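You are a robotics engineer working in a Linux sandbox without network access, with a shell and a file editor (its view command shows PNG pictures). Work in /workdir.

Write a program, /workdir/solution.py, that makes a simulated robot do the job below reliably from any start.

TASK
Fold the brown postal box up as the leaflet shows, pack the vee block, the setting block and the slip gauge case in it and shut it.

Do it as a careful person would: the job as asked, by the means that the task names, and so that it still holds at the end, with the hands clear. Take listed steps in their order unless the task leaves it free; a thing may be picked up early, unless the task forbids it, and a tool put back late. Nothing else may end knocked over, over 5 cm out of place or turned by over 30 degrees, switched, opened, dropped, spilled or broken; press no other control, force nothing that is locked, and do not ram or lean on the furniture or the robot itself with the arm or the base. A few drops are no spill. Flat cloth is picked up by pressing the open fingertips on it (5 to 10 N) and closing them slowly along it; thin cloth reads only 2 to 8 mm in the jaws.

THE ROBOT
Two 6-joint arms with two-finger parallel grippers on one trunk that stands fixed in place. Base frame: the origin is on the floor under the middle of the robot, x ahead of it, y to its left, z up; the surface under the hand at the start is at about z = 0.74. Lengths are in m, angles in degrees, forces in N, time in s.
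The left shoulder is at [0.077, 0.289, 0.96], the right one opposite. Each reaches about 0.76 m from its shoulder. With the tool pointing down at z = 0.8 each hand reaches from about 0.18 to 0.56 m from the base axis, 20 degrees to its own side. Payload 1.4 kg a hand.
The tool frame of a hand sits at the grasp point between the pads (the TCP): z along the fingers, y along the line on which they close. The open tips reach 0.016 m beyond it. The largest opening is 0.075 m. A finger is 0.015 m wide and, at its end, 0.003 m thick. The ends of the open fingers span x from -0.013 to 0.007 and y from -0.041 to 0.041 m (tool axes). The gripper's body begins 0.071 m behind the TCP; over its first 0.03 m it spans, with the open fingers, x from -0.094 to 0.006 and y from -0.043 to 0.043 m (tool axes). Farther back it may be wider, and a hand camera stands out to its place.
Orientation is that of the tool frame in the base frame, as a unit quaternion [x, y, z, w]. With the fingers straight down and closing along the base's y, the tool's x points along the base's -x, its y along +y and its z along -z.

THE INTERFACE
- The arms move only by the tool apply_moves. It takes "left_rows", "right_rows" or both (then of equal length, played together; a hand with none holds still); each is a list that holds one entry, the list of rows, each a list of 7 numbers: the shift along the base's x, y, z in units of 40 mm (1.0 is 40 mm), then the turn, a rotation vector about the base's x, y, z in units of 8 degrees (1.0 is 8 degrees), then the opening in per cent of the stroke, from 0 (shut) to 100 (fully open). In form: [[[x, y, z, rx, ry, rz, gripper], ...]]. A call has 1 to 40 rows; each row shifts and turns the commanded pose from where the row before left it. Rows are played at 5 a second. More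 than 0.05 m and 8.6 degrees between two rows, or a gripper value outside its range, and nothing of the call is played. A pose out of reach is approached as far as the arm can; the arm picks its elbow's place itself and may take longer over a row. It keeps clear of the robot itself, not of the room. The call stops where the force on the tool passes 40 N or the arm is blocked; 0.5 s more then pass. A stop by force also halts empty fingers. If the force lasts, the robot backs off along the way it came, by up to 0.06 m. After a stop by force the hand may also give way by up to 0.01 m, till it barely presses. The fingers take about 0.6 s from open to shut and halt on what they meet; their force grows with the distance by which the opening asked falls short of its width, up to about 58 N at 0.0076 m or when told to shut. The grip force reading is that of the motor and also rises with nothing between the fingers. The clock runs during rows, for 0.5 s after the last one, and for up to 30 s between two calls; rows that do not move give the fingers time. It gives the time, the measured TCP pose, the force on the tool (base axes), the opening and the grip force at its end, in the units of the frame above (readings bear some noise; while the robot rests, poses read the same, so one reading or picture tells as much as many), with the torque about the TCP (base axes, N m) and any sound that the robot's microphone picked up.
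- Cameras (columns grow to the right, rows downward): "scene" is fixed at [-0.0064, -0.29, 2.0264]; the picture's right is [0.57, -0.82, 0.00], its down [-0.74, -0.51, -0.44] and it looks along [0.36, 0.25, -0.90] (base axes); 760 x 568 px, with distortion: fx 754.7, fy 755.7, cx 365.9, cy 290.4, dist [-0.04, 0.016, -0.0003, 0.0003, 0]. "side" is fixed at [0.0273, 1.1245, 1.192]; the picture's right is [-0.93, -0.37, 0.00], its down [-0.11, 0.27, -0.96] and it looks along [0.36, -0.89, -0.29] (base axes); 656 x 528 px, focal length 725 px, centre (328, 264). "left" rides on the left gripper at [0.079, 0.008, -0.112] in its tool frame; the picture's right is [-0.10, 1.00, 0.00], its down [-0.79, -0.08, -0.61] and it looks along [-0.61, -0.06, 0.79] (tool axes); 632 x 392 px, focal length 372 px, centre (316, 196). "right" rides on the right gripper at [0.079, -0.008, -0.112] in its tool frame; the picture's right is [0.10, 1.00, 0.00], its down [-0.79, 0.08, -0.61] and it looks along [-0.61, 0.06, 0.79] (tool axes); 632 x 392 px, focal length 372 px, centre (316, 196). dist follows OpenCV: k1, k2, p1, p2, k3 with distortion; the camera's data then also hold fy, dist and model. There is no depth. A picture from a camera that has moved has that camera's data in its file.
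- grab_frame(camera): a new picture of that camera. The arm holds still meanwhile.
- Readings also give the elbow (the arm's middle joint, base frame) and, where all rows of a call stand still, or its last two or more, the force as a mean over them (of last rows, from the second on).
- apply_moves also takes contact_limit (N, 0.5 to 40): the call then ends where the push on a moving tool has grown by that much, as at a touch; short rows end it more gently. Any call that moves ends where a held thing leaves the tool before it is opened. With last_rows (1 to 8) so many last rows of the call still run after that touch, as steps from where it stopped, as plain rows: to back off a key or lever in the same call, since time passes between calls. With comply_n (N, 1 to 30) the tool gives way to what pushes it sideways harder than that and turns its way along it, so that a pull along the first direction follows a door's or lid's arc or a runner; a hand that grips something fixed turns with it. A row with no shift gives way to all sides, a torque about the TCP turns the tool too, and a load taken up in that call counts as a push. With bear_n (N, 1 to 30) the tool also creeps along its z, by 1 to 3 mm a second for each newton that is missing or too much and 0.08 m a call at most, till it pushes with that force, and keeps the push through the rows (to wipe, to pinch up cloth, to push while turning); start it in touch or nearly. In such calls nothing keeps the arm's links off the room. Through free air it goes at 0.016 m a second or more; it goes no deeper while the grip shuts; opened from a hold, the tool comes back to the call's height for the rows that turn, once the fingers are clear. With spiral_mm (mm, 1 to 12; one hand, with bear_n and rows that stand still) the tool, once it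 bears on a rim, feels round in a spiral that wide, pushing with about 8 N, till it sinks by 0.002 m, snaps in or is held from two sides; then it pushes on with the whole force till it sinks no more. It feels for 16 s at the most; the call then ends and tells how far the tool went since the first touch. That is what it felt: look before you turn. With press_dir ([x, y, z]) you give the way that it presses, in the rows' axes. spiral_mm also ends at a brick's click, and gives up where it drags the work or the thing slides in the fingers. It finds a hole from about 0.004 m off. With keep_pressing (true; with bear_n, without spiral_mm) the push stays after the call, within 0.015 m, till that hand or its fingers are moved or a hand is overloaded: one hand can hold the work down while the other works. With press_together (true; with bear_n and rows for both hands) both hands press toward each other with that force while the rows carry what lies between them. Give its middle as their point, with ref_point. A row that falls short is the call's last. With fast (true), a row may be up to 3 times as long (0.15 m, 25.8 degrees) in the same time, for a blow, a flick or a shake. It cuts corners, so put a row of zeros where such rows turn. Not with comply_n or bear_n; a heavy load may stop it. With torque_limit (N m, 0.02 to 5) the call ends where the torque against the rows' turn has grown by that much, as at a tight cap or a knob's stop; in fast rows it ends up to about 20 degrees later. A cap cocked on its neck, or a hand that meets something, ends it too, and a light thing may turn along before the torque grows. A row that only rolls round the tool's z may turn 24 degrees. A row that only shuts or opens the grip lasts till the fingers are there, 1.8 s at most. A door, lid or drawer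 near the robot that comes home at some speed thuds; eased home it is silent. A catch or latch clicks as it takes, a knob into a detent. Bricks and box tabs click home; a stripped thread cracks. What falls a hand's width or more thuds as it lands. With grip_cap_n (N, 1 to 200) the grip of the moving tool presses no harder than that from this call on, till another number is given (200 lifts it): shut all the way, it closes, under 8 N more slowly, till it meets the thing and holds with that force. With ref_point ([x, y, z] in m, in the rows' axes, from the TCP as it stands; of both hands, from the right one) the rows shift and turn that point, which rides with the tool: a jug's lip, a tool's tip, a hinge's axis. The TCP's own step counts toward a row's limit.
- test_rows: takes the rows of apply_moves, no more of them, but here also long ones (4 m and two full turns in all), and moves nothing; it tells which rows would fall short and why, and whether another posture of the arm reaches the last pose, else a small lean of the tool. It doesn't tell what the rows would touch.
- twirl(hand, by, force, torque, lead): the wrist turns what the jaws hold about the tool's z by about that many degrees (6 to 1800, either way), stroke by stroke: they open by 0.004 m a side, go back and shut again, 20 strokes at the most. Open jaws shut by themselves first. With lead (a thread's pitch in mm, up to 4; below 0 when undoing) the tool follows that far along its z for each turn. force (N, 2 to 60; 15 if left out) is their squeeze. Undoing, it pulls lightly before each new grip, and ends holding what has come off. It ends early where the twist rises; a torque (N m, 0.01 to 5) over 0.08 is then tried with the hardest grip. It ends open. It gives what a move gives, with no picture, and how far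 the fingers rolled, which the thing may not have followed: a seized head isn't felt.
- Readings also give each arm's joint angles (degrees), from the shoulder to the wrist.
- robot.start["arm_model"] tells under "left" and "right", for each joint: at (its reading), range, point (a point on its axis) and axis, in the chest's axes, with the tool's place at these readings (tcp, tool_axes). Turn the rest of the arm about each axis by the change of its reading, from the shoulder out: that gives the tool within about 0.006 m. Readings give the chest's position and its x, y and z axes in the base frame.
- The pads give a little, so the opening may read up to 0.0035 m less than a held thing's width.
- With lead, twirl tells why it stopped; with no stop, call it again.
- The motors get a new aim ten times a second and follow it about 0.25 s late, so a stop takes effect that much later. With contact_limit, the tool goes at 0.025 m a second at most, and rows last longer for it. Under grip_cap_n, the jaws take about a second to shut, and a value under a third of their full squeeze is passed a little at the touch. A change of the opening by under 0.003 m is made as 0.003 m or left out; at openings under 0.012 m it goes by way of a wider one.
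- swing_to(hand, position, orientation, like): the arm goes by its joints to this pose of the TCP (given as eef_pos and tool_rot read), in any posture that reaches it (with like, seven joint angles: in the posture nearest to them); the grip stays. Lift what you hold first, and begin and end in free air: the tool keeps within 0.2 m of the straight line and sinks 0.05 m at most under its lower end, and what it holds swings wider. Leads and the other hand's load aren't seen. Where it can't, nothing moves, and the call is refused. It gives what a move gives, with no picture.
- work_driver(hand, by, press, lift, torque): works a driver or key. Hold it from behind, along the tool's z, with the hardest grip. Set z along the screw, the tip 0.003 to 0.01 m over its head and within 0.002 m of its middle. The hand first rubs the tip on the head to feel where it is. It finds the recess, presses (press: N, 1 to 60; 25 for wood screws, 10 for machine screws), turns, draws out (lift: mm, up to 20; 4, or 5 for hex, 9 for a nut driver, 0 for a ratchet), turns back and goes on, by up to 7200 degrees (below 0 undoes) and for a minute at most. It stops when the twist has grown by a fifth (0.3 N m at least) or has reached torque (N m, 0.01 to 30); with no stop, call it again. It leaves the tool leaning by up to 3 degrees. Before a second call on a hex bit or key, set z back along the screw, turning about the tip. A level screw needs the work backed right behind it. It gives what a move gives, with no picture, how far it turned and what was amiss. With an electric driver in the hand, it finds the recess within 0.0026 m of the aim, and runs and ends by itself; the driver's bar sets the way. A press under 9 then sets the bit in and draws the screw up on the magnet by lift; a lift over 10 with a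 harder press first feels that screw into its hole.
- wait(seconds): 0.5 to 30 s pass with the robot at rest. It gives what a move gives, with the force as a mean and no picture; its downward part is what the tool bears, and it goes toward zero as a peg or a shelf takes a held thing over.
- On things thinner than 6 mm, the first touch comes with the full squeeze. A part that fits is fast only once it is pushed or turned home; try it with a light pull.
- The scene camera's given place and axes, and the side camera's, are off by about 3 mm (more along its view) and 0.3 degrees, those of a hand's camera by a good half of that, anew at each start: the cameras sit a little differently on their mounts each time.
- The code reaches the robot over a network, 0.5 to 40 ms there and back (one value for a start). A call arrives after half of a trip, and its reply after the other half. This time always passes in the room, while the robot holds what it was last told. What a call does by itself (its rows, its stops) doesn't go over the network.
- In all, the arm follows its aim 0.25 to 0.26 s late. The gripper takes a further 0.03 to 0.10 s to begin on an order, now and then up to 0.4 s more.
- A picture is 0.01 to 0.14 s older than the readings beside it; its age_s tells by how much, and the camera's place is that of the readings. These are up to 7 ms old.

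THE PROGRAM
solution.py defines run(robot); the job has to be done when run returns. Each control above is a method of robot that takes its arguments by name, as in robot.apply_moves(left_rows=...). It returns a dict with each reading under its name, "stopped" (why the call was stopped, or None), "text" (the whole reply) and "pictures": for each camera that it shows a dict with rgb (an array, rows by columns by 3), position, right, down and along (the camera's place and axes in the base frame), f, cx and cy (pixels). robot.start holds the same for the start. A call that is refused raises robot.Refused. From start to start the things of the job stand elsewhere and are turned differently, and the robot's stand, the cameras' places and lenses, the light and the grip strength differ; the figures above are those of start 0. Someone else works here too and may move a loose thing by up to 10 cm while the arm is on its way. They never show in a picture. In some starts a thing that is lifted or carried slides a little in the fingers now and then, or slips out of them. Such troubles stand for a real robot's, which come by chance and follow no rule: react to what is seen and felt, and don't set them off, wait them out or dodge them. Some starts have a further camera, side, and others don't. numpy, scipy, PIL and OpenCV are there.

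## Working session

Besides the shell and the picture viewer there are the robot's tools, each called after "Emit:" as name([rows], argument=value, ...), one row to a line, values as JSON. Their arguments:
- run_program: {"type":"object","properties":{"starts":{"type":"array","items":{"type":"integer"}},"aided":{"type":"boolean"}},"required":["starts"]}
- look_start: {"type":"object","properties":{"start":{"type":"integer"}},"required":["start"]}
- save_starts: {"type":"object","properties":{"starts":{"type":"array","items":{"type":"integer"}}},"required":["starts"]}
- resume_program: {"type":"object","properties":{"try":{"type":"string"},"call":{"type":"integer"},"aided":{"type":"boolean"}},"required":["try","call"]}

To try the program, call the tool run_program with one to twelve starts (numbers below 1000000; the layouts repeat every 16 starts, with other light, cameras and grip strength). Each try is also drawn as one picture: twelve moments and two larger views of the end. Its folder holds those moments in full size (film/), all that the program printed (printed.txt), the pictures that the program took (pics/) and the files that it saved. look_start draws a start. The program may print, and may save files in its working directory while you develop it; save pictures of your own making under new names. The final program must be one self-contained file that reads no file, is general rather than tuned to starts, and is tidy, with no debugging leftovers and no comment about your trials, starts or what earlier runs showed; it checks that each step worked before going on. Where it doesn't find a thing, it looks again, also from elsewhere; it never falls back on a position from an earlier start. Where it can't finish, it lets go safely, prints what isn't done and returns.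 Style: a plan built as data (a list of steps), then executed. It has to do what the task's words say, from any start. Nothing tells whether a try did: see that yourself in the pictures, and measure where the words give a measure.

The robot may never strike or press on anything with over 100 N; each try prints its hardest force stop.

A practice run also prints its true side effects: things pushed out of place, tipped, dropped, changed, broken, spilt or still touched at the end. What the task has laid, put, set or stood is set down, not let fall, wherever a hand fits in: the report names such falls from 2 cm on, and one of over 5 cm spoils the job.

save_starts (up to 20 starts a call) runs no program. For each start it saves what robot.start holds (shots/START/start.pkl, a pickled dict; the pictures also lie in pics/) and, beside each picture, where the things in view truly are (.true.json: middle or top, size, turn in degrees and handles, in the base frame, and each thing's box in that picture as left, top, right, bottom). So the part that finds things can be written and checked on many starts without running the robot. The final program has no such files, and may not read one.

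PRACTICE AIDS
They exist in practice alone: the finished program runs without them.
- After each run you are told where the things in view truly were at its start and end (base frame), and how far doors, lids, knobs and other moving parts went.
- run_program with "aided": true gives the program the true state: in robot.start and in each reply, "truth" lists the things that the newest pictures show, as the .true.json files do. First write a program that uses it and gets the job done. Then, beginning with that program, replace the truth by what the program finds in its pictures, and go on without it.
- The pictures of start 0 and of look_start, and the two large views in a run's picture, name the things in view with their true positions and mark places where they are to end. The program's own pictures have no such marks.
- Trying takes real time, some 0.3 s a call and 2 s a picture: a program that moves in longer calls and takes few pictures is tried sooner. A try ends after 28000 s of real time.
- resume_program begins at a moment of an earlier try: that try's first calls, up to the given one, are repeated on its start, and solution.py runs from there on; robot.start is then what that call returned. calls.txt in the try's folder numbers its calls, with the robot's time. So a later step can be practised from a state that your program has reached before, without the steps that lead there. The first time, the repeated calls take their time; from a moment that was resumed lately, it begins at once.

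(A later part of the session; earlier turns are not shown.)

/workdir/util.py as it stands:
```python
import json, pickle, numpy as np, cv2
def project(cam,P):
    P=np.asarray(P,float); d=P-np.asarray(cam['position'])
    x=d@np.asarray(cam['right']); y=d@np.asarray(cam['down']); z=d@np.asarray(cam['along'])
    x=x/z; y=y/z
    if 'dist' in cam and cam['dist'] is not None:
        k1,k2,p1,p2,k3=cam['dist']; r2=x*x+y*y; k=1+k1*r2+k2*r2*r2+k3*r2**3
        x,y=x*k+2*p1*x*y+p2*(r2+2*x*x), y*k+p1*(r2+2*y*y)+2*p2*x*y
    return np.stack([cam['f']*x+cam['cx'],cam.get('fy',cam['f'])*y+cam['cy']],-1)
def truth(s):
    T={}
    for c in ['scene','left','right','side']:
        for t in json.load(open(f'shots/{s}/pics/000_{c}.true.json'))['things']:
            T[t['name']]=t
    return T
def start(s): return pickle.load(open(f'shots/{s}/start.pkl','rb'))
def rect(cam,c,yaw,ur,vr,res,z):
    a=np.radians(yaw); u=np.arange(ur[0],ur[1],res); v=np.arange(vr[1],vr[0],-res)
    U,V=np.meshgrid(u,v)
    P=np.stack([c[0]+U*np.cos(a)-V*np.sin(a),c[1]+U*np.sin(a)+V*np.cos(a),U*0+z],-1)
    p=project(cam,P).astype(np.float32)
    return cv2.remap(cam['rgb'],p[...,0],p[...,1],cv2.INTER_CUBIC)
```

```bash
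cd /workdir; ls runs/* runs/*/pics | head -40; cut -c1-260 runs/002_start7/printed.txt | grep -v "^left_\|^right_\|^chest" | head -90; head -5 runs/002_start7/calls.txt
```

```text
runs/002_start7:
calls.txt
film
film.png
pics
printed.txt
solution.py

runs/002_start7/pics:
000_left.json
000_left.png
000_right.json
000_right.png
000_scene.json
000_scene.png
000_side.json
000_side.png
047_left.json
047_left.png
/workdir/runs/002_start7 ['.link', 'solution.py', 'printed.txt', 'pics'] 3.13.15 (main, Aug  5 2026, 12:25:43) [GCC 15.3.0] True
['Refused', '_answer', '_n', 'start']
dict_keys(['stopped', 'text', 't', 'left_eef_pos', 'left_tool_rot', 'left_ft_force', 'left_wrist_torque', 'left_gripper_width', 'left_finger_force', 'left_joint angles', 'left_elbow', 'right_eef_pos', 'right_tool_rot', 'right_ft_force', 'right_wrist_torque', '
[{'name': 'brown postal box', 'centre': [0.376, 0.185, 0.741], 'size': [0.163, 0.143, 0.003], 'yaw': -56.0, 'tilt': 0, 'foot_top_z': [0.74, 0.743]}, {'name': 'vee block', 'centre': [0.565, -0.147, 0.752], 'size': [0.04, 0.045, 0.025], 'yaw': -65.0, 'tilt': 0, 
0.9677715301513672
t: 1.0
left joints allow a turn about the tool's z of: [130.0, -110.0]
dict_keys(['stopped', 'text', 't', 'left_eef_pos', 'left_tool_rot', 'left_ft_force', 'left_mean force', 'left_wrist_torque', 'left_gripper_width', 'left_finger_force', 'left_joint angles', 'left_elbow', 'right_eef_pos', 'right_tool_rot', 'right_ft_force', 'rig
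1.0 [0.3583, 0.2539, 0.9487] [0.002, 1.0, -0.005, -0.004] [0.1, 0.3, -0.7] [0.2787, -0.4365, 1.0004] None [] 16
1.9 [0.3583, 0.2539, 0.9487] [0.002, 1.0, -0.005, -0.004] [-0.1, 0.4, 0.2] [0.2787, -0.4365, 1.0004] None [] 16
2.9 [0.3583, 0.2539, 0.9487] [0.002, 1.0, -0.005, -0.004] [0.9, 0.4, -0.4] [0.2787, -0.4365, 1.0004] None [] 16
3.8 [0.3583, 0.2539, 0.9487] [0.002, 1.0, -0.005, -0.004] [1.6, -0.1, -0.4] [0.2787, -0.4365, 1.0004] None [] 16
4.8 [0.4439, 0.2509, 0.9491] [-0.001, 1.0, -0.007, 0.015] [-6.0, 0.0, -1.8] [0.2786, -0.4365, 1.0004] None [] 16
0.8503427505493164
5.7 [0.4363, 0.2521, 0.95] [0.001, 1.0, -0.005, -0.001] [-7.9, 0.5, -3.0] [0.2786, -0.4365, 1.0004] None [] 16
6.6 [0.4374, 0.3334, 0.9517] [-0.014, 1.0, -0.003, 0.002] [-8.2, 0.5, -2.6] [0.2787, -0.4365, 1.0004] None [] 16
1.2806134223937988
7.6 [0.4374, 0.3344, 0.9519] [-0.004, 1.0, -0.003, 0.001] [-9.6, -1.1, -2.4] [0.2787, -0.4365, 1.0004] None [] 16
8.5 [0.4338, 0.3341, 0.8765] [-0.004, 1.0, -0.004, -0.012] [-0.3, 0.4, 1.4] [0.2787, -0.4365, 1.0004] None [] 16
0.9285051822662354
9.4 [0.4407, 0.3349, 0.8751] [-0.004, 1.0, -0.003, 0.003] [-0.5, 0.9, 1.4] [0.2787, -0.4365, 1.0004] None [] 16
10.4 [0.4434, 0.3349, 0.9377] [-0.004, 1.0, -0.003, 0.001] [-0.3, 0.5, -2.1] [0.2787, -0.4365, 1.0004] None [] 16
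0.8538877964019775
11.3 [0.435, 0.3341, 0.9396] [-0.004, 1.0, -0.005, -0.017] [-0.9, 0.1, -2.2] [0.2787, -0.4365, 1.0004] None [] 16
12.3 [0.4347, 0.2512, 0.9397] [0.019, 1.0, -0.004, -0.016] [0.7, -1.3, -1.6] [0.2786, -0.4366, 1.0004] None [] 16
1.349313497543335
13.2 [0.4345, 0.2502, 0.9399] [0.009, 1.0, -0.004, -0.016] [0.4, -0.8, -1.6] [0.2786, -0.4366, 1.0004] None [] 16
14.1 [0.3545, 0.2565, 0.9498] [0.006, 1.0, -0.003, -0.018] [3.6, 0.2, 2.3] [0.2787, -0.4365, 1.0004] None [] 16
0.9782321453094482
15.1 [0.3598, 0.2556, 0.9478] [0.005, 1.0, -0.005, -0.007] [4.9, 0.2, 1.6] [0.2787, -0.4365, 1.0004] None [] 16
15.8 [0.3597, 0.2557, 0.9478] [0.005, 1.0, -0.005, -0.007] [2.1, 0.2, 0.7] [0.2786, -0.4365, 1.0004] None [] 16
16.6 [0.3598, 0.2556, 0.9477] [0.005, 1.0, -0.005, -0.007] [1.3, 0.3, 1.1] [0.2787, -0.4365, 1.0004] None [] 16
17.3 [0.3597, 0.2557, 0.9477] [0.004, 1.0, -0.005, -0.007] [-1.3, 0.1, -0.7] [0.2786, -0.4365, 1.0004] None [] 16
18.0 [0.3598, 0.2558, 0.9476] [0.004, 1.0, -0.005, -0.007] [-1.8, 0.9, -0.3] [0.2787, -0.4365, 1.0004] None [] 16
18.8 [0.3598, 0.2558, 0.9476] [0.004, 1.0, -0.005, -0.007] [-3.7, 0.9, -0.5] [0.2787, -0.4365, 1.0004] None [] 16
19.5 [0.3598, 0.2558, 0.9475] [0.004, 1.0, -0.005, -0.008] [-5.1, 1.2, -1.6] [0.2787, -0.4365, 1.0004] None [] 16
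20.2 [0.3602, 0.2558, 0.948] [0.004, 1.0, -0.005, -0.007] [-4.9, 1.1, -2.1] [0.2787, -0.4365, 1.0004] None [] 16
21.0 [0.3627, 0.2554, 0.9498] [0.004, 1.0, -0.005, -0.002] [-5.5, 1.7, -1.9] [0.2787, -0.4365, 1.0004] None [] 16
21.7 [0.3636, 0.2551, 0.9498] [0.004, 1.0, -0.005, -0.002] [-5.4, 0.9, -2.2] [0.2787, -0.4365, 1.0004] None [] 16
22.4 [0.3647, 0.2548, 0.9497] [0.005, 1.0, -0.005, -0.002] [-6.0, 0.6, -0.8] [0.2787, -0.4365, 1.0004] None [] 16
23.2 [0.3663, 0.2546, 0.9502] [0.005, 1.0, -0.006, 0.0] [-5.6, 1.4, -2.7] [0.2787, -0.4365, 1.0004] None [] 16
23.9 [0.3668, 0.2546, 0.9504] [0.004, 1.0, -0.006, 0.0] [-6.7, 1.9, -2.8] [0.2787, -0.4365, 1.0004] None [] 16
24.7 [0.3668, 0.2546, 0.9497] [0.004, 1.0, -0.005, -0.001] [-6.5, 1.2, -2.7] [0.2787, -0.4365, 1.0004] None [] 16
25.4 [0.3669, 0.2548, 0.9496] [0.004, 1.0, -0.005, -0.001] [-5.3, 1.5, -1.8] [0.2787, -0.4365, 1.0004] None [] 16
26.1 [0.367, 0.2548, 0.9493] [0.004, 1.0, -0.005, -0.001] [-4.4, 0.5, -2.0] [0.2787, -0.4365, 1.0004] None [] 16
26.9 [0.3672, 0.255, 0.9489] [0.004, 1.0, -0.005, -0.001] [-4.3, 1.3, -1.1] [0.2787, -0.4365, 1.0004] None [] 16
27.6 [0.3679, 0.2548, 0.9488] [0.004, 1.0, -0.006, 0.0] [-2.3, 0.8, 0.8] [0.2787, -0.4365, 1.0004] None [] 16
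28.4 [0.3689, 0.2547, 0.9485] [0.004, 1.0, -0.006, 0.003] [-2.0, 0.5, 0.8] [0.2787, -0.4365, 1.0004] None [] 16
29.1 [0.3697, 0.2544, 0.9479] [0.004, 1.0, -0.006, 0.004] [-2.0, 1.1, 1.2] [0.2787, -0.4365, 1.0004] None [] 16
29.8 [0.3705, 0.2548, 0.948] [0.004, 1.0, -0.006, 0.004] [-1.3, 1.5, 1.6] [0.2787, -0.4365, 1.0004] None [] 16
30.6 [0.3712, 0.2543, 0.9476] [0.004, 1.0, -0.006, 0.006] [0.5, 0.5, 2.0] [0.2787, -0.4365, 1.0004] None [] 16
31.3 [0.3711, 0.2544, 0.9465] [0.004, 1.0, -0.006, 0.006] [-0.3, 1.0, 2.3] [0.2787, -0.4365, 1.0004] None [] 16
32.0 [0.3714, 0.2542, 0.9457] [0.004, 1.0, -0.007, 0.007] [-0.7, 0.7, 3.1] [0.2787, -0.4365, 1.0004] None [] 16
32.8 [0.3719, 0.2541, 0.9447] [0.004, 1.0, -0.007, 0.008] [-0.1, 0.1, 2.5] [0.2787, -0.4365, 1.0004] None [] 16
0.3934059143066406 dict_keys(['stopped', 'text', 'taken', 'truth', 'pictures']) taken
[{'name': 'brown postal box', 'centre': [0.376, 0.185, 0.741], 'size': [0.163, 0.143, 0.003], 'yaw': -56.0, 'tilt': 0, 'foot_top_z': [0.74, 0.743]}, {'name': 'vee block', 'centre': [0.565, -0.147, 0.752], 'size': [0.04, 0.045, 0.025], 'yaw': -65.0, 'tilt': 0, 
{'stopped': None, 'text': 'left hand would fall short: row 1 (row 1: joint 4 at its end (1 is at the shoulder); short by 0.284 m and 0.0 degrees; no clear posture reaches the last pose from here)', 'left hand would fall short': 'row 1 (row 1: joint 4 at its en
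t: 33.9
1 1.0 s apply_moves
2 1.9 s apply_moves
3 2.9 s apply_moves
4 3.8 s apply_moves
5 4.8 s apply_moves
```

```bash
cd /workdir; mkdir -p dev; cat > dev/kin.py <<'E'
import numpy as np
from scipy.spatial.transform import Rotation as Rot
def rv(v): return Rot.from_rotvec(v).as_matrix()
def logR(R): return Rot.from_matrix(R).as_rotvec()
def skew(a): return np.array([[0,-a[2],a[1]],[a[2],0,-a[0]],[-a[1],a[0],0]])
def axang(a,t):
    K=skew(a); return np.eye(3)+np.sin(t)*K+(1-np.cos(t))*K@K
def Rz(d): return axang([0,0,1],np.radians(d))
def Ry(d): return axang([0,1,0],np.radians(d))
def Rx(d): return axang([1,0,0],np.radians(d))
DOWN=np.diag([-1.,1,-1])
class Kin:
    def __init__(s,m,chest):
        k=[i for i,r in enumerate(m['range']) if r[1]>r[0]]
        s.k=k
        s.q0=np.radians(np.array(m['at'])[k]); s.lim=np.radians(np.array(m['range'])[k])
        s.pt=np.array(m['point'])[k]+chest; ax=np.array(m['axis'])[k]; s.ax=ax/np.linalg.norm(ax,axis=1)[:,None]
        s.p0=np.array(m['tcp'])+chest
        u,_,vt=np.linalg.svd(np.array(m['tool_axes']).T); s.R0=u@vt
    def fk(s,q,full=False):
        R=np.eye(3);t=np.zeros(3);P=[];A=[]
        for i in range(6):
            P.append(R@s.pt[i]+t);A.append(R@s.ax[i])
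            Ri=axang(s.ax[i],q[i]-s.q0[i]); t=t+R@(s.pt[i]-Ri@s.pt[i]); R=R@Ri
        p=R@s.p0+t;Rt=R@s.R0
        if full: return p,Rt,np.array(P),np.array(A)
        return p,Rt
    def ik(s,p,R,q=None,it=40):
        q=s.q0.copy() if q is None else q.copy()
        for _ in range(it):
            pp,RR,P,A=s.fk(q,True)
            e=np.r_[p-pp,0.2*logR(R@RR.T)]
            if np.linalg.norm(e)<2e-4: break
            J=np.vstack([np.cross(A,pp-P).T,0.2*A.T])
            dq=J.T@np.linalg.solve(J@J.T+1e-4*np.eye(6),e)
            dq*=min(1,0.5/np.abs(dq).max())
            q=np.clip(q+dq,s.lim[:,0],s.lim[:,1])
        return q,np.linalg.norm(e)
E
cat > dev/bot.py <<'E'
import numpy as np, cv2, pickle
from kin import *
H=('left','right')
class Bot:
    def __init__(s,robot):
        s.r=robot; s.last=robot.start; s.n=0
        s.cmd={h:s.pose(h) for h in H}; s.grip={h:s.last[h+'_gripper_width']/0.075*100 for h in H}
    def pose(s,h): return np.array(s.last[h+'_eef_pos']),Rot.from_quat(s.last[h+'_tool_rot']).as_matrix()
    def q(s,h): return np.radians(np.array(s.last[h+'_joint angles'])[[0,1,3,4,5,6]])
    def path(s,v=0.03,w=8,**kw):
        """left=[(p,R,g),..], right=[...]"""
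        ways={h:kw.pop(h) for h in H if h in kw}
        rows={h:[] for h in ways}
        for i in range(max(len(x) for x in ways.values())):
            seg={};n=1
            for h,x in ways.items():
                p,R,g=x[min(i,len(x)-1)]; p0,R0=s.cmd[h]
                p=p0 if p is None else np.array(p,float); R=R0 if R is None else R; g=s.grip[h] if g is None else g
                d=p-p0;r=np.degrees(logR(R@R0.T)); seg[h]=(d,r,s.grip[h],g); s.cmd[h]=(p,R); s.grip[h]=g
                n=max(n,int(np.ceil(np.linalg.norm(d)/v-1e-6)),int(np.ceil(np.linalg.norm(r)/w-1e-6)))
            for h,(d,r,g0,g) in seg.items():
                for j in range(n): rows[h].append([*map(float,d/n/0.04),*map(float,r/n/8),float(np.clip(g0+(g-g0)*(j+1)/n,0,100))])
        N=len(next(iter(rows.values())))
        for a in range(0,N,40):
            s.last=s.r.apply_moves(**{h+'_rows':[x[a:a+40]] for h,x in rows.items()},**kw)
            if s.last['stopped']:
                print('STOPPED',s.last['stopped'])
                for h in ways: s.cmd[h]=s.pose(h)
                break
        return s.last
    def pic(s,c,name=None):
        r=s.r.grab_frame(camera=c); p=r['pictures'][c]; s.truth=r.get('truth')
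        if name: pickle.dump((p,{k:v for k,v in s.last.items() if k!='pictures'},s.truth),open(name+'.pkl','wb'))
        return p
E
cat > solution.py <<'E'
import sys; sys.path.insert(0,'/workdir/dev')
from bot import *
def run(robot):
    b=Bot(robot)
    # right hand looks at left hand
    def look(h,target,az,el,d,roll=0):
        along=np.array([np.cos(np.radians(el))*np.cos(np.radians(az)),np.cos(np.radians(el))*np.sin(np.radians(az)),-np.sin(np.radians(el))])
        R=Rz(az)@Ry(-(52.5-el)-12)@DOWN
        p=np.array(target)-along*d-R@np.array([0.079,0,-0.112])
        return p,R
    p,R=look('right',[0.40,0.12,0.92],70,10,0.24)
    print(p)
    b.path(left=[([0.40,0.12,0.90],DOWN,100)],right=[(p,R,100)])
    print(b.last['text'])
    i=0
    for yaw,g in [(-20,100),(-20,0),(25,0),(70,0),(70,100),(70,40),(-65,40),(-110,0),(-110,100)]:
        b.path(left=[(None,Rz(yaw)@DOWN,g),(None,None,g),(None,None,g),(None,None,g)])
        print(b.last['left_gripper_width'],b.last['left_finger_force'])
        b.pic('right',f'g{i}'); b.pic('left',f'l{i}'); i+=1
E
```

```text
(no output)
```

Emit:
run_program(starts=[7])

```text
start 7: the program ran to its end; ended at 24 s after 28 calls; force stops 0; side effects: none; picture: runs/003_start7/film.png
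truly, at the start (base frame, m): brown postal box middle [0.376, 0.185, 0.741], turned -56.0 degrees; vee block middle [0.565, -0.147, 0.752], turned -65.0 degrees; brown postal box inside top [0.377, 0.186, 0.743], turned -56.0 degrees; setting block middle [0.505, -0.09, 0.75], turned 25.0 degrees; slip gauge case middle [0.554, 0.016, 0.751], turned 26.0 degrees; brown postal box left side middle [0.319, 0.268, 0.741], turned to 0.0 degrees (shut 90.0, open 0.0); brown postal box left back ear middle [0.394, 0.318, 0.741], turned to 0.0 degrees (shut 90.0, open 0.0); brown postal box back wall middle [0.451, 0.236, 0.741], turned to -0.0 degrees (shut 90.0, open 0.0); brown postal box left front ear middle [0.244, 0.216, 0.741], turned to 0.0 degrees (shut 90.0, open 0.0); brown postal box front wall middle [0.301, 0.134, 0.741], turned to -0.0 degrees (shut 90.0, open 0.0); brown postal box wall top middle [0.282, 0.121, 0.741], turned to 0.0 degrees (shut 90.0, open 0.0); brown postal box left lid wing middle [0.472, 0.361, 0.741], turned to 0.0 degrees (shut 90.0, open 0.0); brown postal box lid middle [0.522, 0.284, 0.741], turned to 0.0 degrees (shut 90.0, open 0.0); brown postal box right side middle [0.432, 0.102, 0.741], turned to 0.0 degrees (shut 90.0, open 0.0); brown postal box inner wall middle [0.264, 0.109, 0.741], turned to 0.0 degrees (shut 90.0, open 0.0); brown postal box right back ear middle [0.507, 0.152, 0.741], turned to 0.0 degrees (shut 90.0, open 0.0)
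truly, at the end (base frame, m): brown postal box middle [0.376, 0.185, 0.741], turned -56.0 degrees; vee block middle [0.565, -0.147, 0.752], turned -65.0 degrees; brown postal box inside top [0.377, 0.186, 0.743], turned -56.0 degrees; setting block middle [0.505, -0.09, 0.75], turned 25.0 degrees; slip gauge case middle [0.554, 0.016, 0.751], turned 26.0 degrees; brown postal box right side middle [0.432, 0.102, 0.741], turned to 0.0 degrees (shut 90.0, open 0.0); brown postal box right front ear middle [0.356, 0.05, 0.741], turned to 0.0 degrees (shut 90.0, open 0.0); brown postal box front wall middle [0.301, 0.134, 0.741], turned to -0.0 degrees (shut 90.0, open 0.0); brown postal box wall top middle [0.282, 0.121, 0.741], turned to 0.0 degrees (shut 90.0, open 0.0); brown postal box right back ear middle [0.507, 0.152, 0.741], turned to 0.0 degrees (shut 90.0, open 0.0); brown postal box back wall middle [0.451, 0.236, 0.741], turned to -0.0 degrees (shut 90.0, open 0.0); brown postal box inner wall middle [0.264, 0.109, 0.741], turned to 0.0 degrees (shut 90.0, open 0.0); brown postal box left side middle [0.319, 0.268, 0.741], turned to 0.0 degrees (shut 90.0, open 0.0); brown postal box left front ear middle [0.244, 0.216, 0.741], turned to 0.0 degrees (shut 90.0, open 0.0); brown postal box left back ear middle [0.394, 0.318, 0.741], turned to 0.0 degrees (shut 90.0, open 0.0); brown postal box right lid wing middle [0.575, 0.21, 0.741], turned to 0.0 degrees (shut 90.0, open 0.0)
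truly, parts that move: brown postal box left side turns from 90 (shut) to 0 (open) degrees: 0 at the start, 0 to 0 on the way, 0 at the end; brown postal box left back ear turns from 90 (shut) to 0 (open) degrees: 0 at the start, 0 to 0 on the way, 0 at the end; brown postal box back wall turns from 90 (shut) to 0 (open) degrees: -0 at the start, -0 to -0 on the way, -0 at the end; brown postal box left front ear turns from 90 (shut) to 0 (open) degrees: 0 at the start, 0 to 0 on the way, 0 at the end; brown postal box front wall turns from 90 (shut) to 0 (open) degrees: -0 at the start, -0 to -0 on the way, -0 at the end; brown postal box wall top turns from 90 (shut) to 0 (open) degrees: 0 at the start, 0 to 0 on the way, 0 at the end; brown postal box left lid wing turns from 90 (shut) to 0 (open) degrees: 0 at the start, 0 to 0 on the way, 0 at the end; brown postal box lid turns from 90 (shut) to 0 (open) degrees: 0 at the start, 0 to 0 on the way, 0 at the end
[0.36603829 0.02669098 0.96095196]
t: 3.8
left_eef_pos: [0.3958, 0.1233, 0.9042]
left_tool_rot: [0.005, 1.0, -0.004, -0.001]
left_ft_force: [-6.8, 3.7, -2.0]
left_wrist_torque: [-0.05, 0.0, -0.04]
left_gripper_width: 0.075
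left_finger_force: 0.0
left_joint angles: [24.8, 34.3, 0.0, 77.1, 68.5, 89.5, 24.3]
left_elbow: [0.2129, 0.2291, 1.178]
right_eef_pos: [0.3591, 0.0165, 0.9513]
right_tool_rot: [-0.5, 0.747, 0.256, 0.355]
right_ft_force: [-3.7, -3.3, -1.0]
right_wrist_torque: [-0.12, 0.09, -0.1]
right_gripper_width: 0.075
right_finger_force: 0.0
right_joint angles: [39.6, 6.7, 0.0, 116.6, 9.0, 66.9, -17.6]
right_elbow: [0.099, -0.2679, 1.2219]
left joints allow a turn about the tool's z of: [90.0, -90.0]
right joints allow a turn about the tool's z of: [140.0, -100.0]
chest position: [0.0002, 0.0001, 0.9602]
chest axes: [[1.0, 0.0, 0.0], [0.0, 1.0, 0.0], [0.0, 0.0, 1.0]]
0.075 0.0
0.0 43.0
0.0 42.4
0.0 42.1
0.075 0.1
0.0303 0.0
0.0303 0.1
0.0044 0.0
0.075 0.0
```

```bash
cd /workdir; cat > dev/mont.py <<'E'
import sys,cv2,pickle,numpy as np,glob
def load(f):
    if f.endswith('.pkl'): return pickle.load(open(f,'rb'))[0]['rgb'][...,::-1].copy()
    return cv2.imread(f)
def mont(fs,cols=3,w=None,gamma=1.0,out='/workdir/v/a.png'):
    ims=[]
    for f in fs:
        im=load(f) if isinstance(f,str) else f
        if gamma!=1: im=(255*(im/255.)**gamma).astype(np.uint8)
        ww=w or im.shape[1]; im=cv2.resize(im,(ww,int(im.shape[0]*ww/im.shape[1])),interpolation=cv2.INTER_AREA if ww<im.shape[1] else cv2.INTER_CUBIC)
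        if isinstance(f,str): cv2.putText(im,f.split('/')[-1][:-4],(4,14),0,.5,(0,255,255),1)
        ims.append(im)
    h=max(i.shape[0] for i in ims);ww=max(i.shape[1] for i in ims)
    rows=-(-len(ims)//cols); o=np.zeros((rows*h,cols*ww,3),np.uint8)
    for k,i in enumerate(ims): o[k//cols*h:k//cols*h+i.shape[0],k%cols*ww:k%cols*ww+i.shape[1]]=i
    cv2.imwrite(out,o)
if __name__=='__main__':
    mont(sys.argv[4:],int(sys.argv[1]),int(sys.argv[2]),float(sys.argv[3]))
E
python3 dev/mont.py 3 560 0.6 runs/003_start7/g?.pkl
```

```text
(no output)
```

View /workdir/v/a.png

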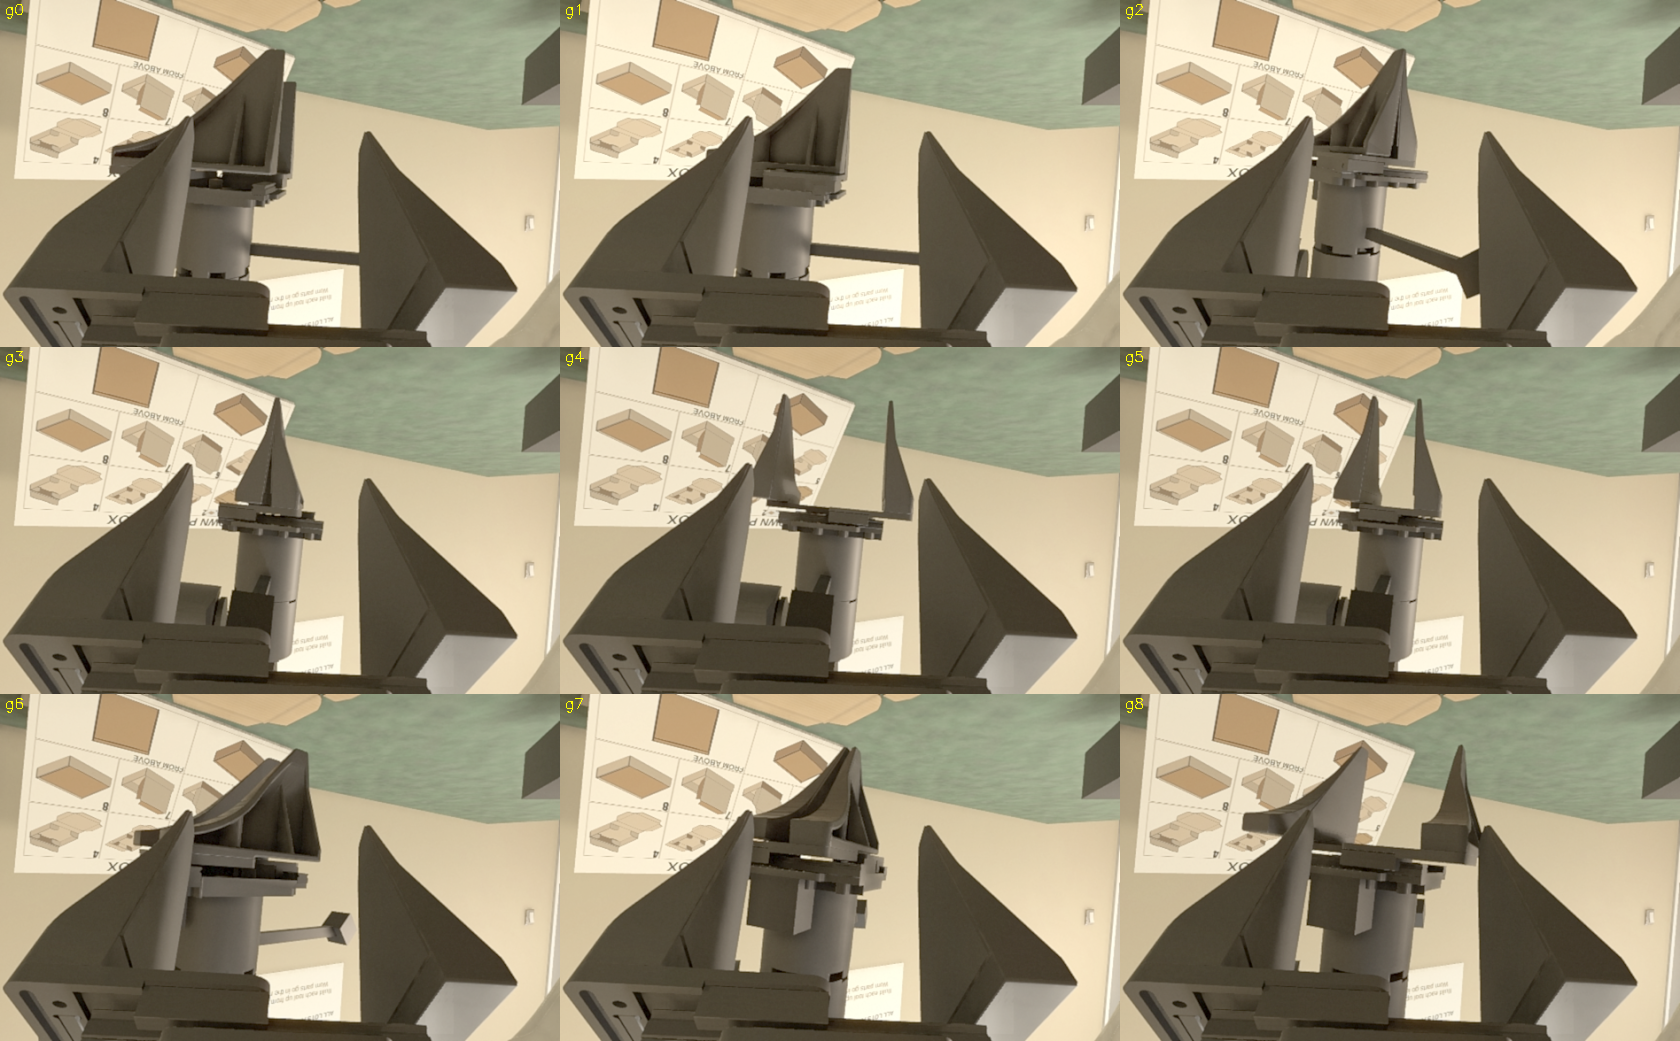

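```bash
cd /workdir; cat > /tmp/a.py <<'E'
import sys; sys.path[:0]=['/workdir','/workdir/dev']
from util import *; from kin import *
def view(f,ax,off,rng):
    cam,last,_=pickle.load(open(f,'rb'))
    p=np.array(last['left_eef_pos']);R=Rot.from_quat(last['left_tool_rot']).as_matrix()
    res=.0004
    a=np.arange(*rng,res);z=np.arange(-.2,.04,res);A,Z=np.meshgrid(a,z)
    L=np.zeros(A.shape+(3,));L[...,ax]=A;L[...,1-ax]=off;L[...,2]=Z
    q=project(cam,L@R.T+p).astype(np.float32)
    im=cv2.remap(cam['rgb'],q[...,0],q[...,1],cv2.INTER_CUBIC); im=(255*(im/255.)**.6).astype(np.uint8)
    for u in np.arange(rng[0],rng[1],.02):
        x=int((u-rng[0])/res); cv2.line(im,(x,0),(x,600),(0,0,255),1); cv2.putText(im,'%d'%round(u*1000),(x+2,590),0,.35,(255,0,0))
    for u in np.arange(-.2,.04,.02):
        y=int((u+.2)/res); cv2.line(im,(0,y),(900,y),(0,0,255),1); cv2.putText(im,'%d'%round(u*1000),(2,y-2),0,.35,(255,0,0))
    return im
a=view('runs/003_start7/g1.pkl',0,-0.003,(-.12,.12)); b=view('runs/003_start7/g4.pkl',1,0.003,(-.08,.08))
cam=pickle.load(open('runs/003_start7/g4.pkl','rb'))[0]
n=cv2.resize(cam['rgb'][300:392,310:400][::-1,::-1],(600,600),interpolation=cv2.INTER_CUBIC)
cv2.imwrite('v/a.png',np.hstack([a[:600],b[:600],n])[...,::-1])
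E
python3 /tmp/a.py
```

```text
(no output)
```

View /workdir/v/a.png

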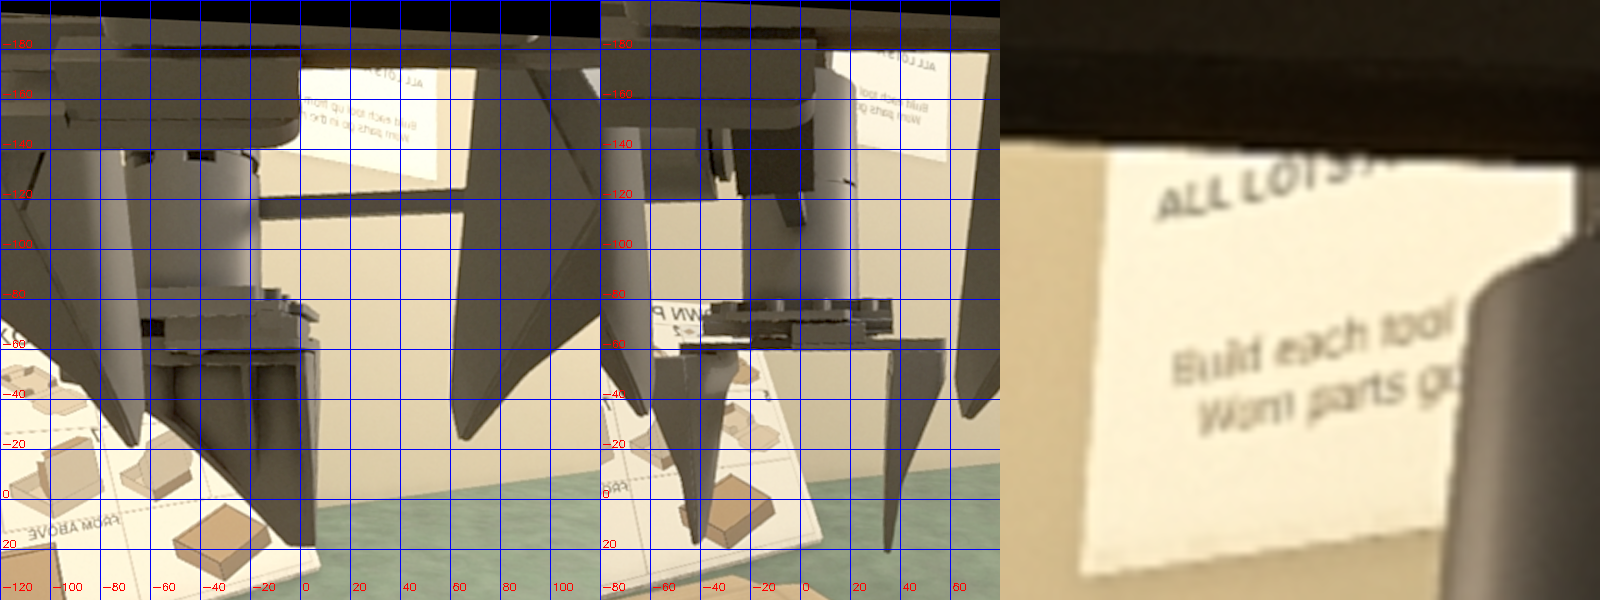

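```bash
cd /workdir; cat > solution.py <<'E'
import sys; sys.path.insert(0,'/workdir/dev')
from bot import *
def run(robot):
    b=Bot(robot)
    T={t['name']:t for t in robot.start['truth']}; c=np.array(T['brown postal box']['centre'])
    K={h:Kin(robot.start['arm_model'][h],np.array([0,0,.96])) for h in H}
    rng=np.random.default_rng(1)
    park={'left':[0.25,0.42,1.05],'right':[0.25,-0.42,1.05]}
    for h,o in (H,H[::-1]):
        b.path(**{o:[(b.cmd[o][0]*[1,1,0]+[0,0,1.0],None,100),(park[o],DOWN,100)]})
        n=0
        while n<24:
            sh=K[h].pt[0]
            az0=np.degrees(np.arctan2(c[1]-sh[1],c[0]-sh[0]))
            az=az0+rng.uniform(-100,100)
            R=rv(np.radians(np.r_[rng.uniform(-25,25,2),0]))@Rz(az)@DOWN
            tgt=c+np.r_[rng.uniform(-.05,.05,2),0]
            d=rng.uniform(.22,.36)
            al=R@np.array([-.45,0,.89])
            p=tgt-al*d-R@np.array([.079,0,-.112])
            if p[2]<.80 or p[0]<.24: continue
            q,e=K[h].ik(p,R,b.q(h))
            if e>1e-3 or (np.minimum(q-K[h].lim[:,0],K[h].lim[:,1]-q)<.1).any(): continue
            p0,R0=b.cmd[h]
            if np.linalg.norm(logR(R@R0.T))>1.7: continue
            b.path(**{h:[(p,R,100),(None,None,100),(None,None,100)]})
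            b.pic(h,f'{h}{n:02d}'); n+=1
            if n%6==0: b.pic('scene',f'scene{h}{n:02d}')
E
```

```text
(no output)
```

Emit:
run_program(starts=[13,14], aided=true)

```text
start 13: the program ran to its end; ended at 113 s after 106 calls; force stops 1, the hardest at 40 N; side effects: post gauges is still touched; picture: runs/004_start13/film.png
truly, at the start (base frame, m): brown postal box middle [0.387, 0.067, 0.741], turned -58.0 degrees; vee block middle [0.435, -0.087, 0.752], turned -70.0 degrees; brown postal box inside top [0.389, 0.067, 0.743], turned -58.0 degrees; setting block middle [0.521, -0.191, 0.75], turned 27.0 degrees; slip gauge case middle [0.309, -0.175, 0.751], turned -102.0 degrees; brown postal box left side middle [0.334, 0.152, 0.741], turned to 0.0 degrees (shut 90.0, open 0.0); brown postal box left front ear middle [0.257, 0.103, 0.741], turned to 0.0 degrees (shut 90.0, open 0.0); brown postal box front wall middle [0.31, 0.019, 0.741], turned to -0.0 degrees (shut 90.0, open 0.0); brown postal box wall top middle [0.291, 0.007, 0.741], turned to 0.0 degrees (shut 90.0, open 0.0); brown postal box left back ear middle [0.411, 0.199, 0.741], turned to 0.0 degrees (shut 90.0, open 0.0); brown postal box inner wall middle [0.273, -0.005, 0.741], turned to 0.0 degrees (shut 90.0, open 0.0); brown postal box right front ear middle [0.363, -0.067, 0.741], turned to 0.0 degrees (shut 90.0, open 0.0); brown postal box back wall middle [0.465, 0.114, 0.741], turned to -0.0 degrees (shut 90.0, open 0.0); brown postal box right side middle [0.441, -0.019, 0.741], turned to 0.0 degrees (shut 90.0, open 0.0); brown postal box left lid wing middle [0.491, 0.238, 0.741], turned to 0.0 degrees (shut 90.0, open 0.0); brown postal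 box right back ear middle [0.517, 0.029, 0.741], turned to 0.0 degrees (shut 90.0, open 0.0)
truly, at the end (base frame, m): brown postal box middle [0.403, 0.088, 0.742], turned -49.0 degrees; vee block middle [0.331, -0.162, 0.752], turned -52.0 degrees; brown postal box inside top [0.405, 0.089, 0.743], turned -49.0 degrees; setting block middle [0.521, -0.191, 0.75], turned 27.0 degrees; slip gauge case middle [0.277, -0.183, 0.751], turned -77.0 degrees; brown postal box inner wall middle [0.301, 0.0, 0.742], turned to 0.0 degrees (shut 90.0, open 0.0); brown postal box right front ear middle [0.399, -0.048, 0.742], turned to 0.2 degrees (shut 90.0, open 0.0); brown postal box wall top middle [0.317, 0.014, 0.742], turned to 0.1 degrees (shut 90.0, open 0.0); brown postal box front wall middle [0.334, 0.029, 0.742], turned to -0.0 degrees (shut 90.0, open 0.0); brown postal box right side middle [0.469, 0.011, 0.742], turned to 0.1 degrees (shut 90.0, open 0.0); brown postal box left front ear middle [0.268, 0.104, 0.742], turned to 0.0 degrees (shut 90.0, open 0.0); brown postal box left side middle [0.338, 0.164, 0.742], turned to 0.1 degrees (shut 90.0, open 0.0); brown postal box right back ear middle [0.537, 0.07, 0.742], turned to 0.1 degrees (shut 90.0, open 0.0); brown postal box back wall middle [0.472, 0.147, 0.742], turned to -0.0 degrees (shut 90.0, open 0.0); brown postal box left back ear middle [0.406, 0.223, 0.742], turned to 0.1 degrees (shut 90.0, open 0.0); brown postal box right lid wing middle [0.598, 0.135, 0.742], turned to 0.0 degrees (shut 90.0, open 0.0)
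truly, parts that move: brown postal box left side turns from 90 (shut) to 0 (open) degrees: 0 at the start, 0 to 0.1 on the way, 0.1 at the end; brown postal box left front ear turns from 90 (shut) to 0 (open) degrees: 0 at the start, 0 to 0 on the way, 0 at the end; brown postal box front wall turns from 90 (shut) to 0 (open) degrees: -0 at the start, -0 to -0 on the way, -0 at the end; brown postal box wall top turns from 90 (shut) to 0 (open) degrees: 0 at the start, 0 to 0.1 on the way, 0.1 at the end; brown postal box left back ear turns from 90 (shut) to 0 (open) degrees: 0 at the start, 0 to 0.1 on the way, 0.1 at the end; brown postal box inner wall turns from 90 (shut) to 0 (open) degrees: 0 at the start, 0 to 0 on the way, 0 at the end; brown postal box right front ear turns from 90 (shut) to 0 (open) degrees: 0 at the start, 0 to 0.2 on the way, 0.2 at the end; brown postal box back wall turns from 90 (shut) to 0 (open) degrees: -0 at the start, -0 to -0 on the way, -0 at the end
STOPPED stopped in row 3 (right hand): the force on the tool passed its limit at 40 N (the readings are from after the stop); the commanded pose is now the measured one

start 14: the program ran to its end; ended at 120 s after 106 calls; force stops 0; side effects: none; picture: runs/004_start14/film.png
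truly, at the start (base frame, m): brown postal box middle [0.39, 0.076, 0.741], turned -26.0 degrees; vee block middle [0.65, -0.035, 0.752], turned -4.0 degrees; brown postal box inside top [0.391, 0.077, 0.743], turned -26.0 degrees; setting block middle [0.526, -0.017, 0.75], turned -84.0 degrees; slip gauge case middle [0.524, -0.2, 0.751], turned -46.0 degrees; brown postal box left side middle [0.299, 0.12, 0.741], turned to 0.0 degrees (shut 90.0, open 0.0); brown postal box left front ear middle [0.259, 0.038, 0.741], turned to 0.0 degrees (shut 90.0, open 0.0); brown postal box left back ear middle [0.339, 0.201, 0.741], turned to 0.0 degrees (shut 90.0, open 0.0); brown postal box front wall middle [0.35, -0.006, 0.741], turned to -0.0 degrees (shut 90.0, open 0.0); brown postal box back wall middle [0.43, 0.157, 0.741], turned to -0.0 degrees (shut 90.0, open 0.0); brown postal box wall top middle [0.34, -0.026, 0.741], turned to 0.0 degrees (shut 90.0, open 0.0); brown postal box inner wall middle [0.331, -0.046, 0.741], turned to 0.0 degrees (shut 90.0, open 0.0); brown postal box right side middle [0.48, 0.032, 0.741], turned to 0.0 degrees (shut 90.0, open 0.0); brown postal box left lid wing middle [0.387, 0.277, 0.741], turned to 0.0 degrees (shut 90.0, open 0.0); brown postal box right front ear middle [0.44, -0.051, 0.741], turned to 0.0 degrees (shut 90.0, open 0.0); brown postal box lid middle [0.467, 0.234, 0.741], turned to 0.0 degrees (shut 90.0, open 0.0)
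truly, at the end (base frame, m): brown postal box middle [0.317, 0.073, 0.742], turned -31.0 degrees; vee block middle [0.65, -0.035, 0.752], turned -4.0 degrees; brown postal box inside top [0.318, 0.075, 0.743], turned -31.0 degrees; setting block middle [0.526, -0.017, 0.75], turned -84.0 degrees; slip gauge case middle [0.524, -0.2, 0.751], turned -46.0 degrees; brown postal box left side middle [0.231, 0.126, 0.742], turned to 0.4 degrees (shut 90.0, open 0.0); brown postal box left back ear middle [0.279, 0.202, 0.742], turned to 0.1 degrees (shut 90.0, open 0.0); brown postal box back wall middle [0.365, 0.151, 0.742], turned to -0.0 degrees (shut 90.0, open 0.0); brown postal box left front ear middle [0.184, 0.048, 0.742], turned to 0.0 degrees (shut 90.0, open 0.0); brown postal box front wall middle [0.27, -0.004, 0.742], turned to 0.0 degrees (shut 90.0, open 0.0); brown postal box wall top middle [0.258, -0.023, 0.742], turned to 0.0 degrees (shut 90.0, open 0.0); brown postal box left lid wing middle [0.333, 0.273, 0.742], turned to 0.0 degrees (shut 90.0, open 0.0); brown postal box lid middle [0.409, 0.224, 0.742], turned to 0.0 degrees (shut 90.0, open 0.0); brown postal box inner wall middle [0.247, -0.042, 0.742], turned to 0.0 degrees (shut 90.0, open 0.0); brown postal box right side middle [0.403, 0.021, 0.742], turned to 0.0 degrees (shut 90.0, open 0.0); brown postal box right back ear middle [0.45, 0.098, 0.742], turned to 0.1 degrees (shut 90.0, open 0.0)
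truly, parts that move: brown postal box left side turns from 90 (shut) to 0 (open) degrees: 0 at the start, 0 to 0.4 on the way, 0.4 at the end; brown postal box left front ear turns from 90 (shut) to 0 (open) degrees: 0 at the start, 0 to 0 on the way, 0 at the end; brown postal box left back ear turns from 90 (shut) to 0 (open) degrees: 0 at the start, 0 to 0.1 on the way, 0.1 at the end; brown postal box front wall turns from 90 (shut) to 0 (open) degrees: -0 at the start, -0 to -0 on the way, 0 at the end; brown postal box back wall turns from 90 (shut) to 0 (open) degrees: -0 at the start, -0 to -0 on the way, -0 at the end; brown postal box wall top turns from 90 (shut) to 0 (open) degrees: 0 at the start, 0 to 0 on the way, 0 at the end; brown postal box inner wall turns from 90 (shut) to 0 (open) degrees: 0 at the start, 0 to 0 on the way, 0 at the end; brown postal box right side turns from 90 (shut) to 0 (open) degrees: 0 at the start, 0 to 0 on the way, 0 at the end
```

```bash
cd /workdir; ls runs; python3 dev/mont.py 4 420 1 runs/004_start13/left0[0-7].pkl runs/004_start13/right0[0-7].pkl
```

```text
002_start7
003_start7
004_start13
004_start14
```

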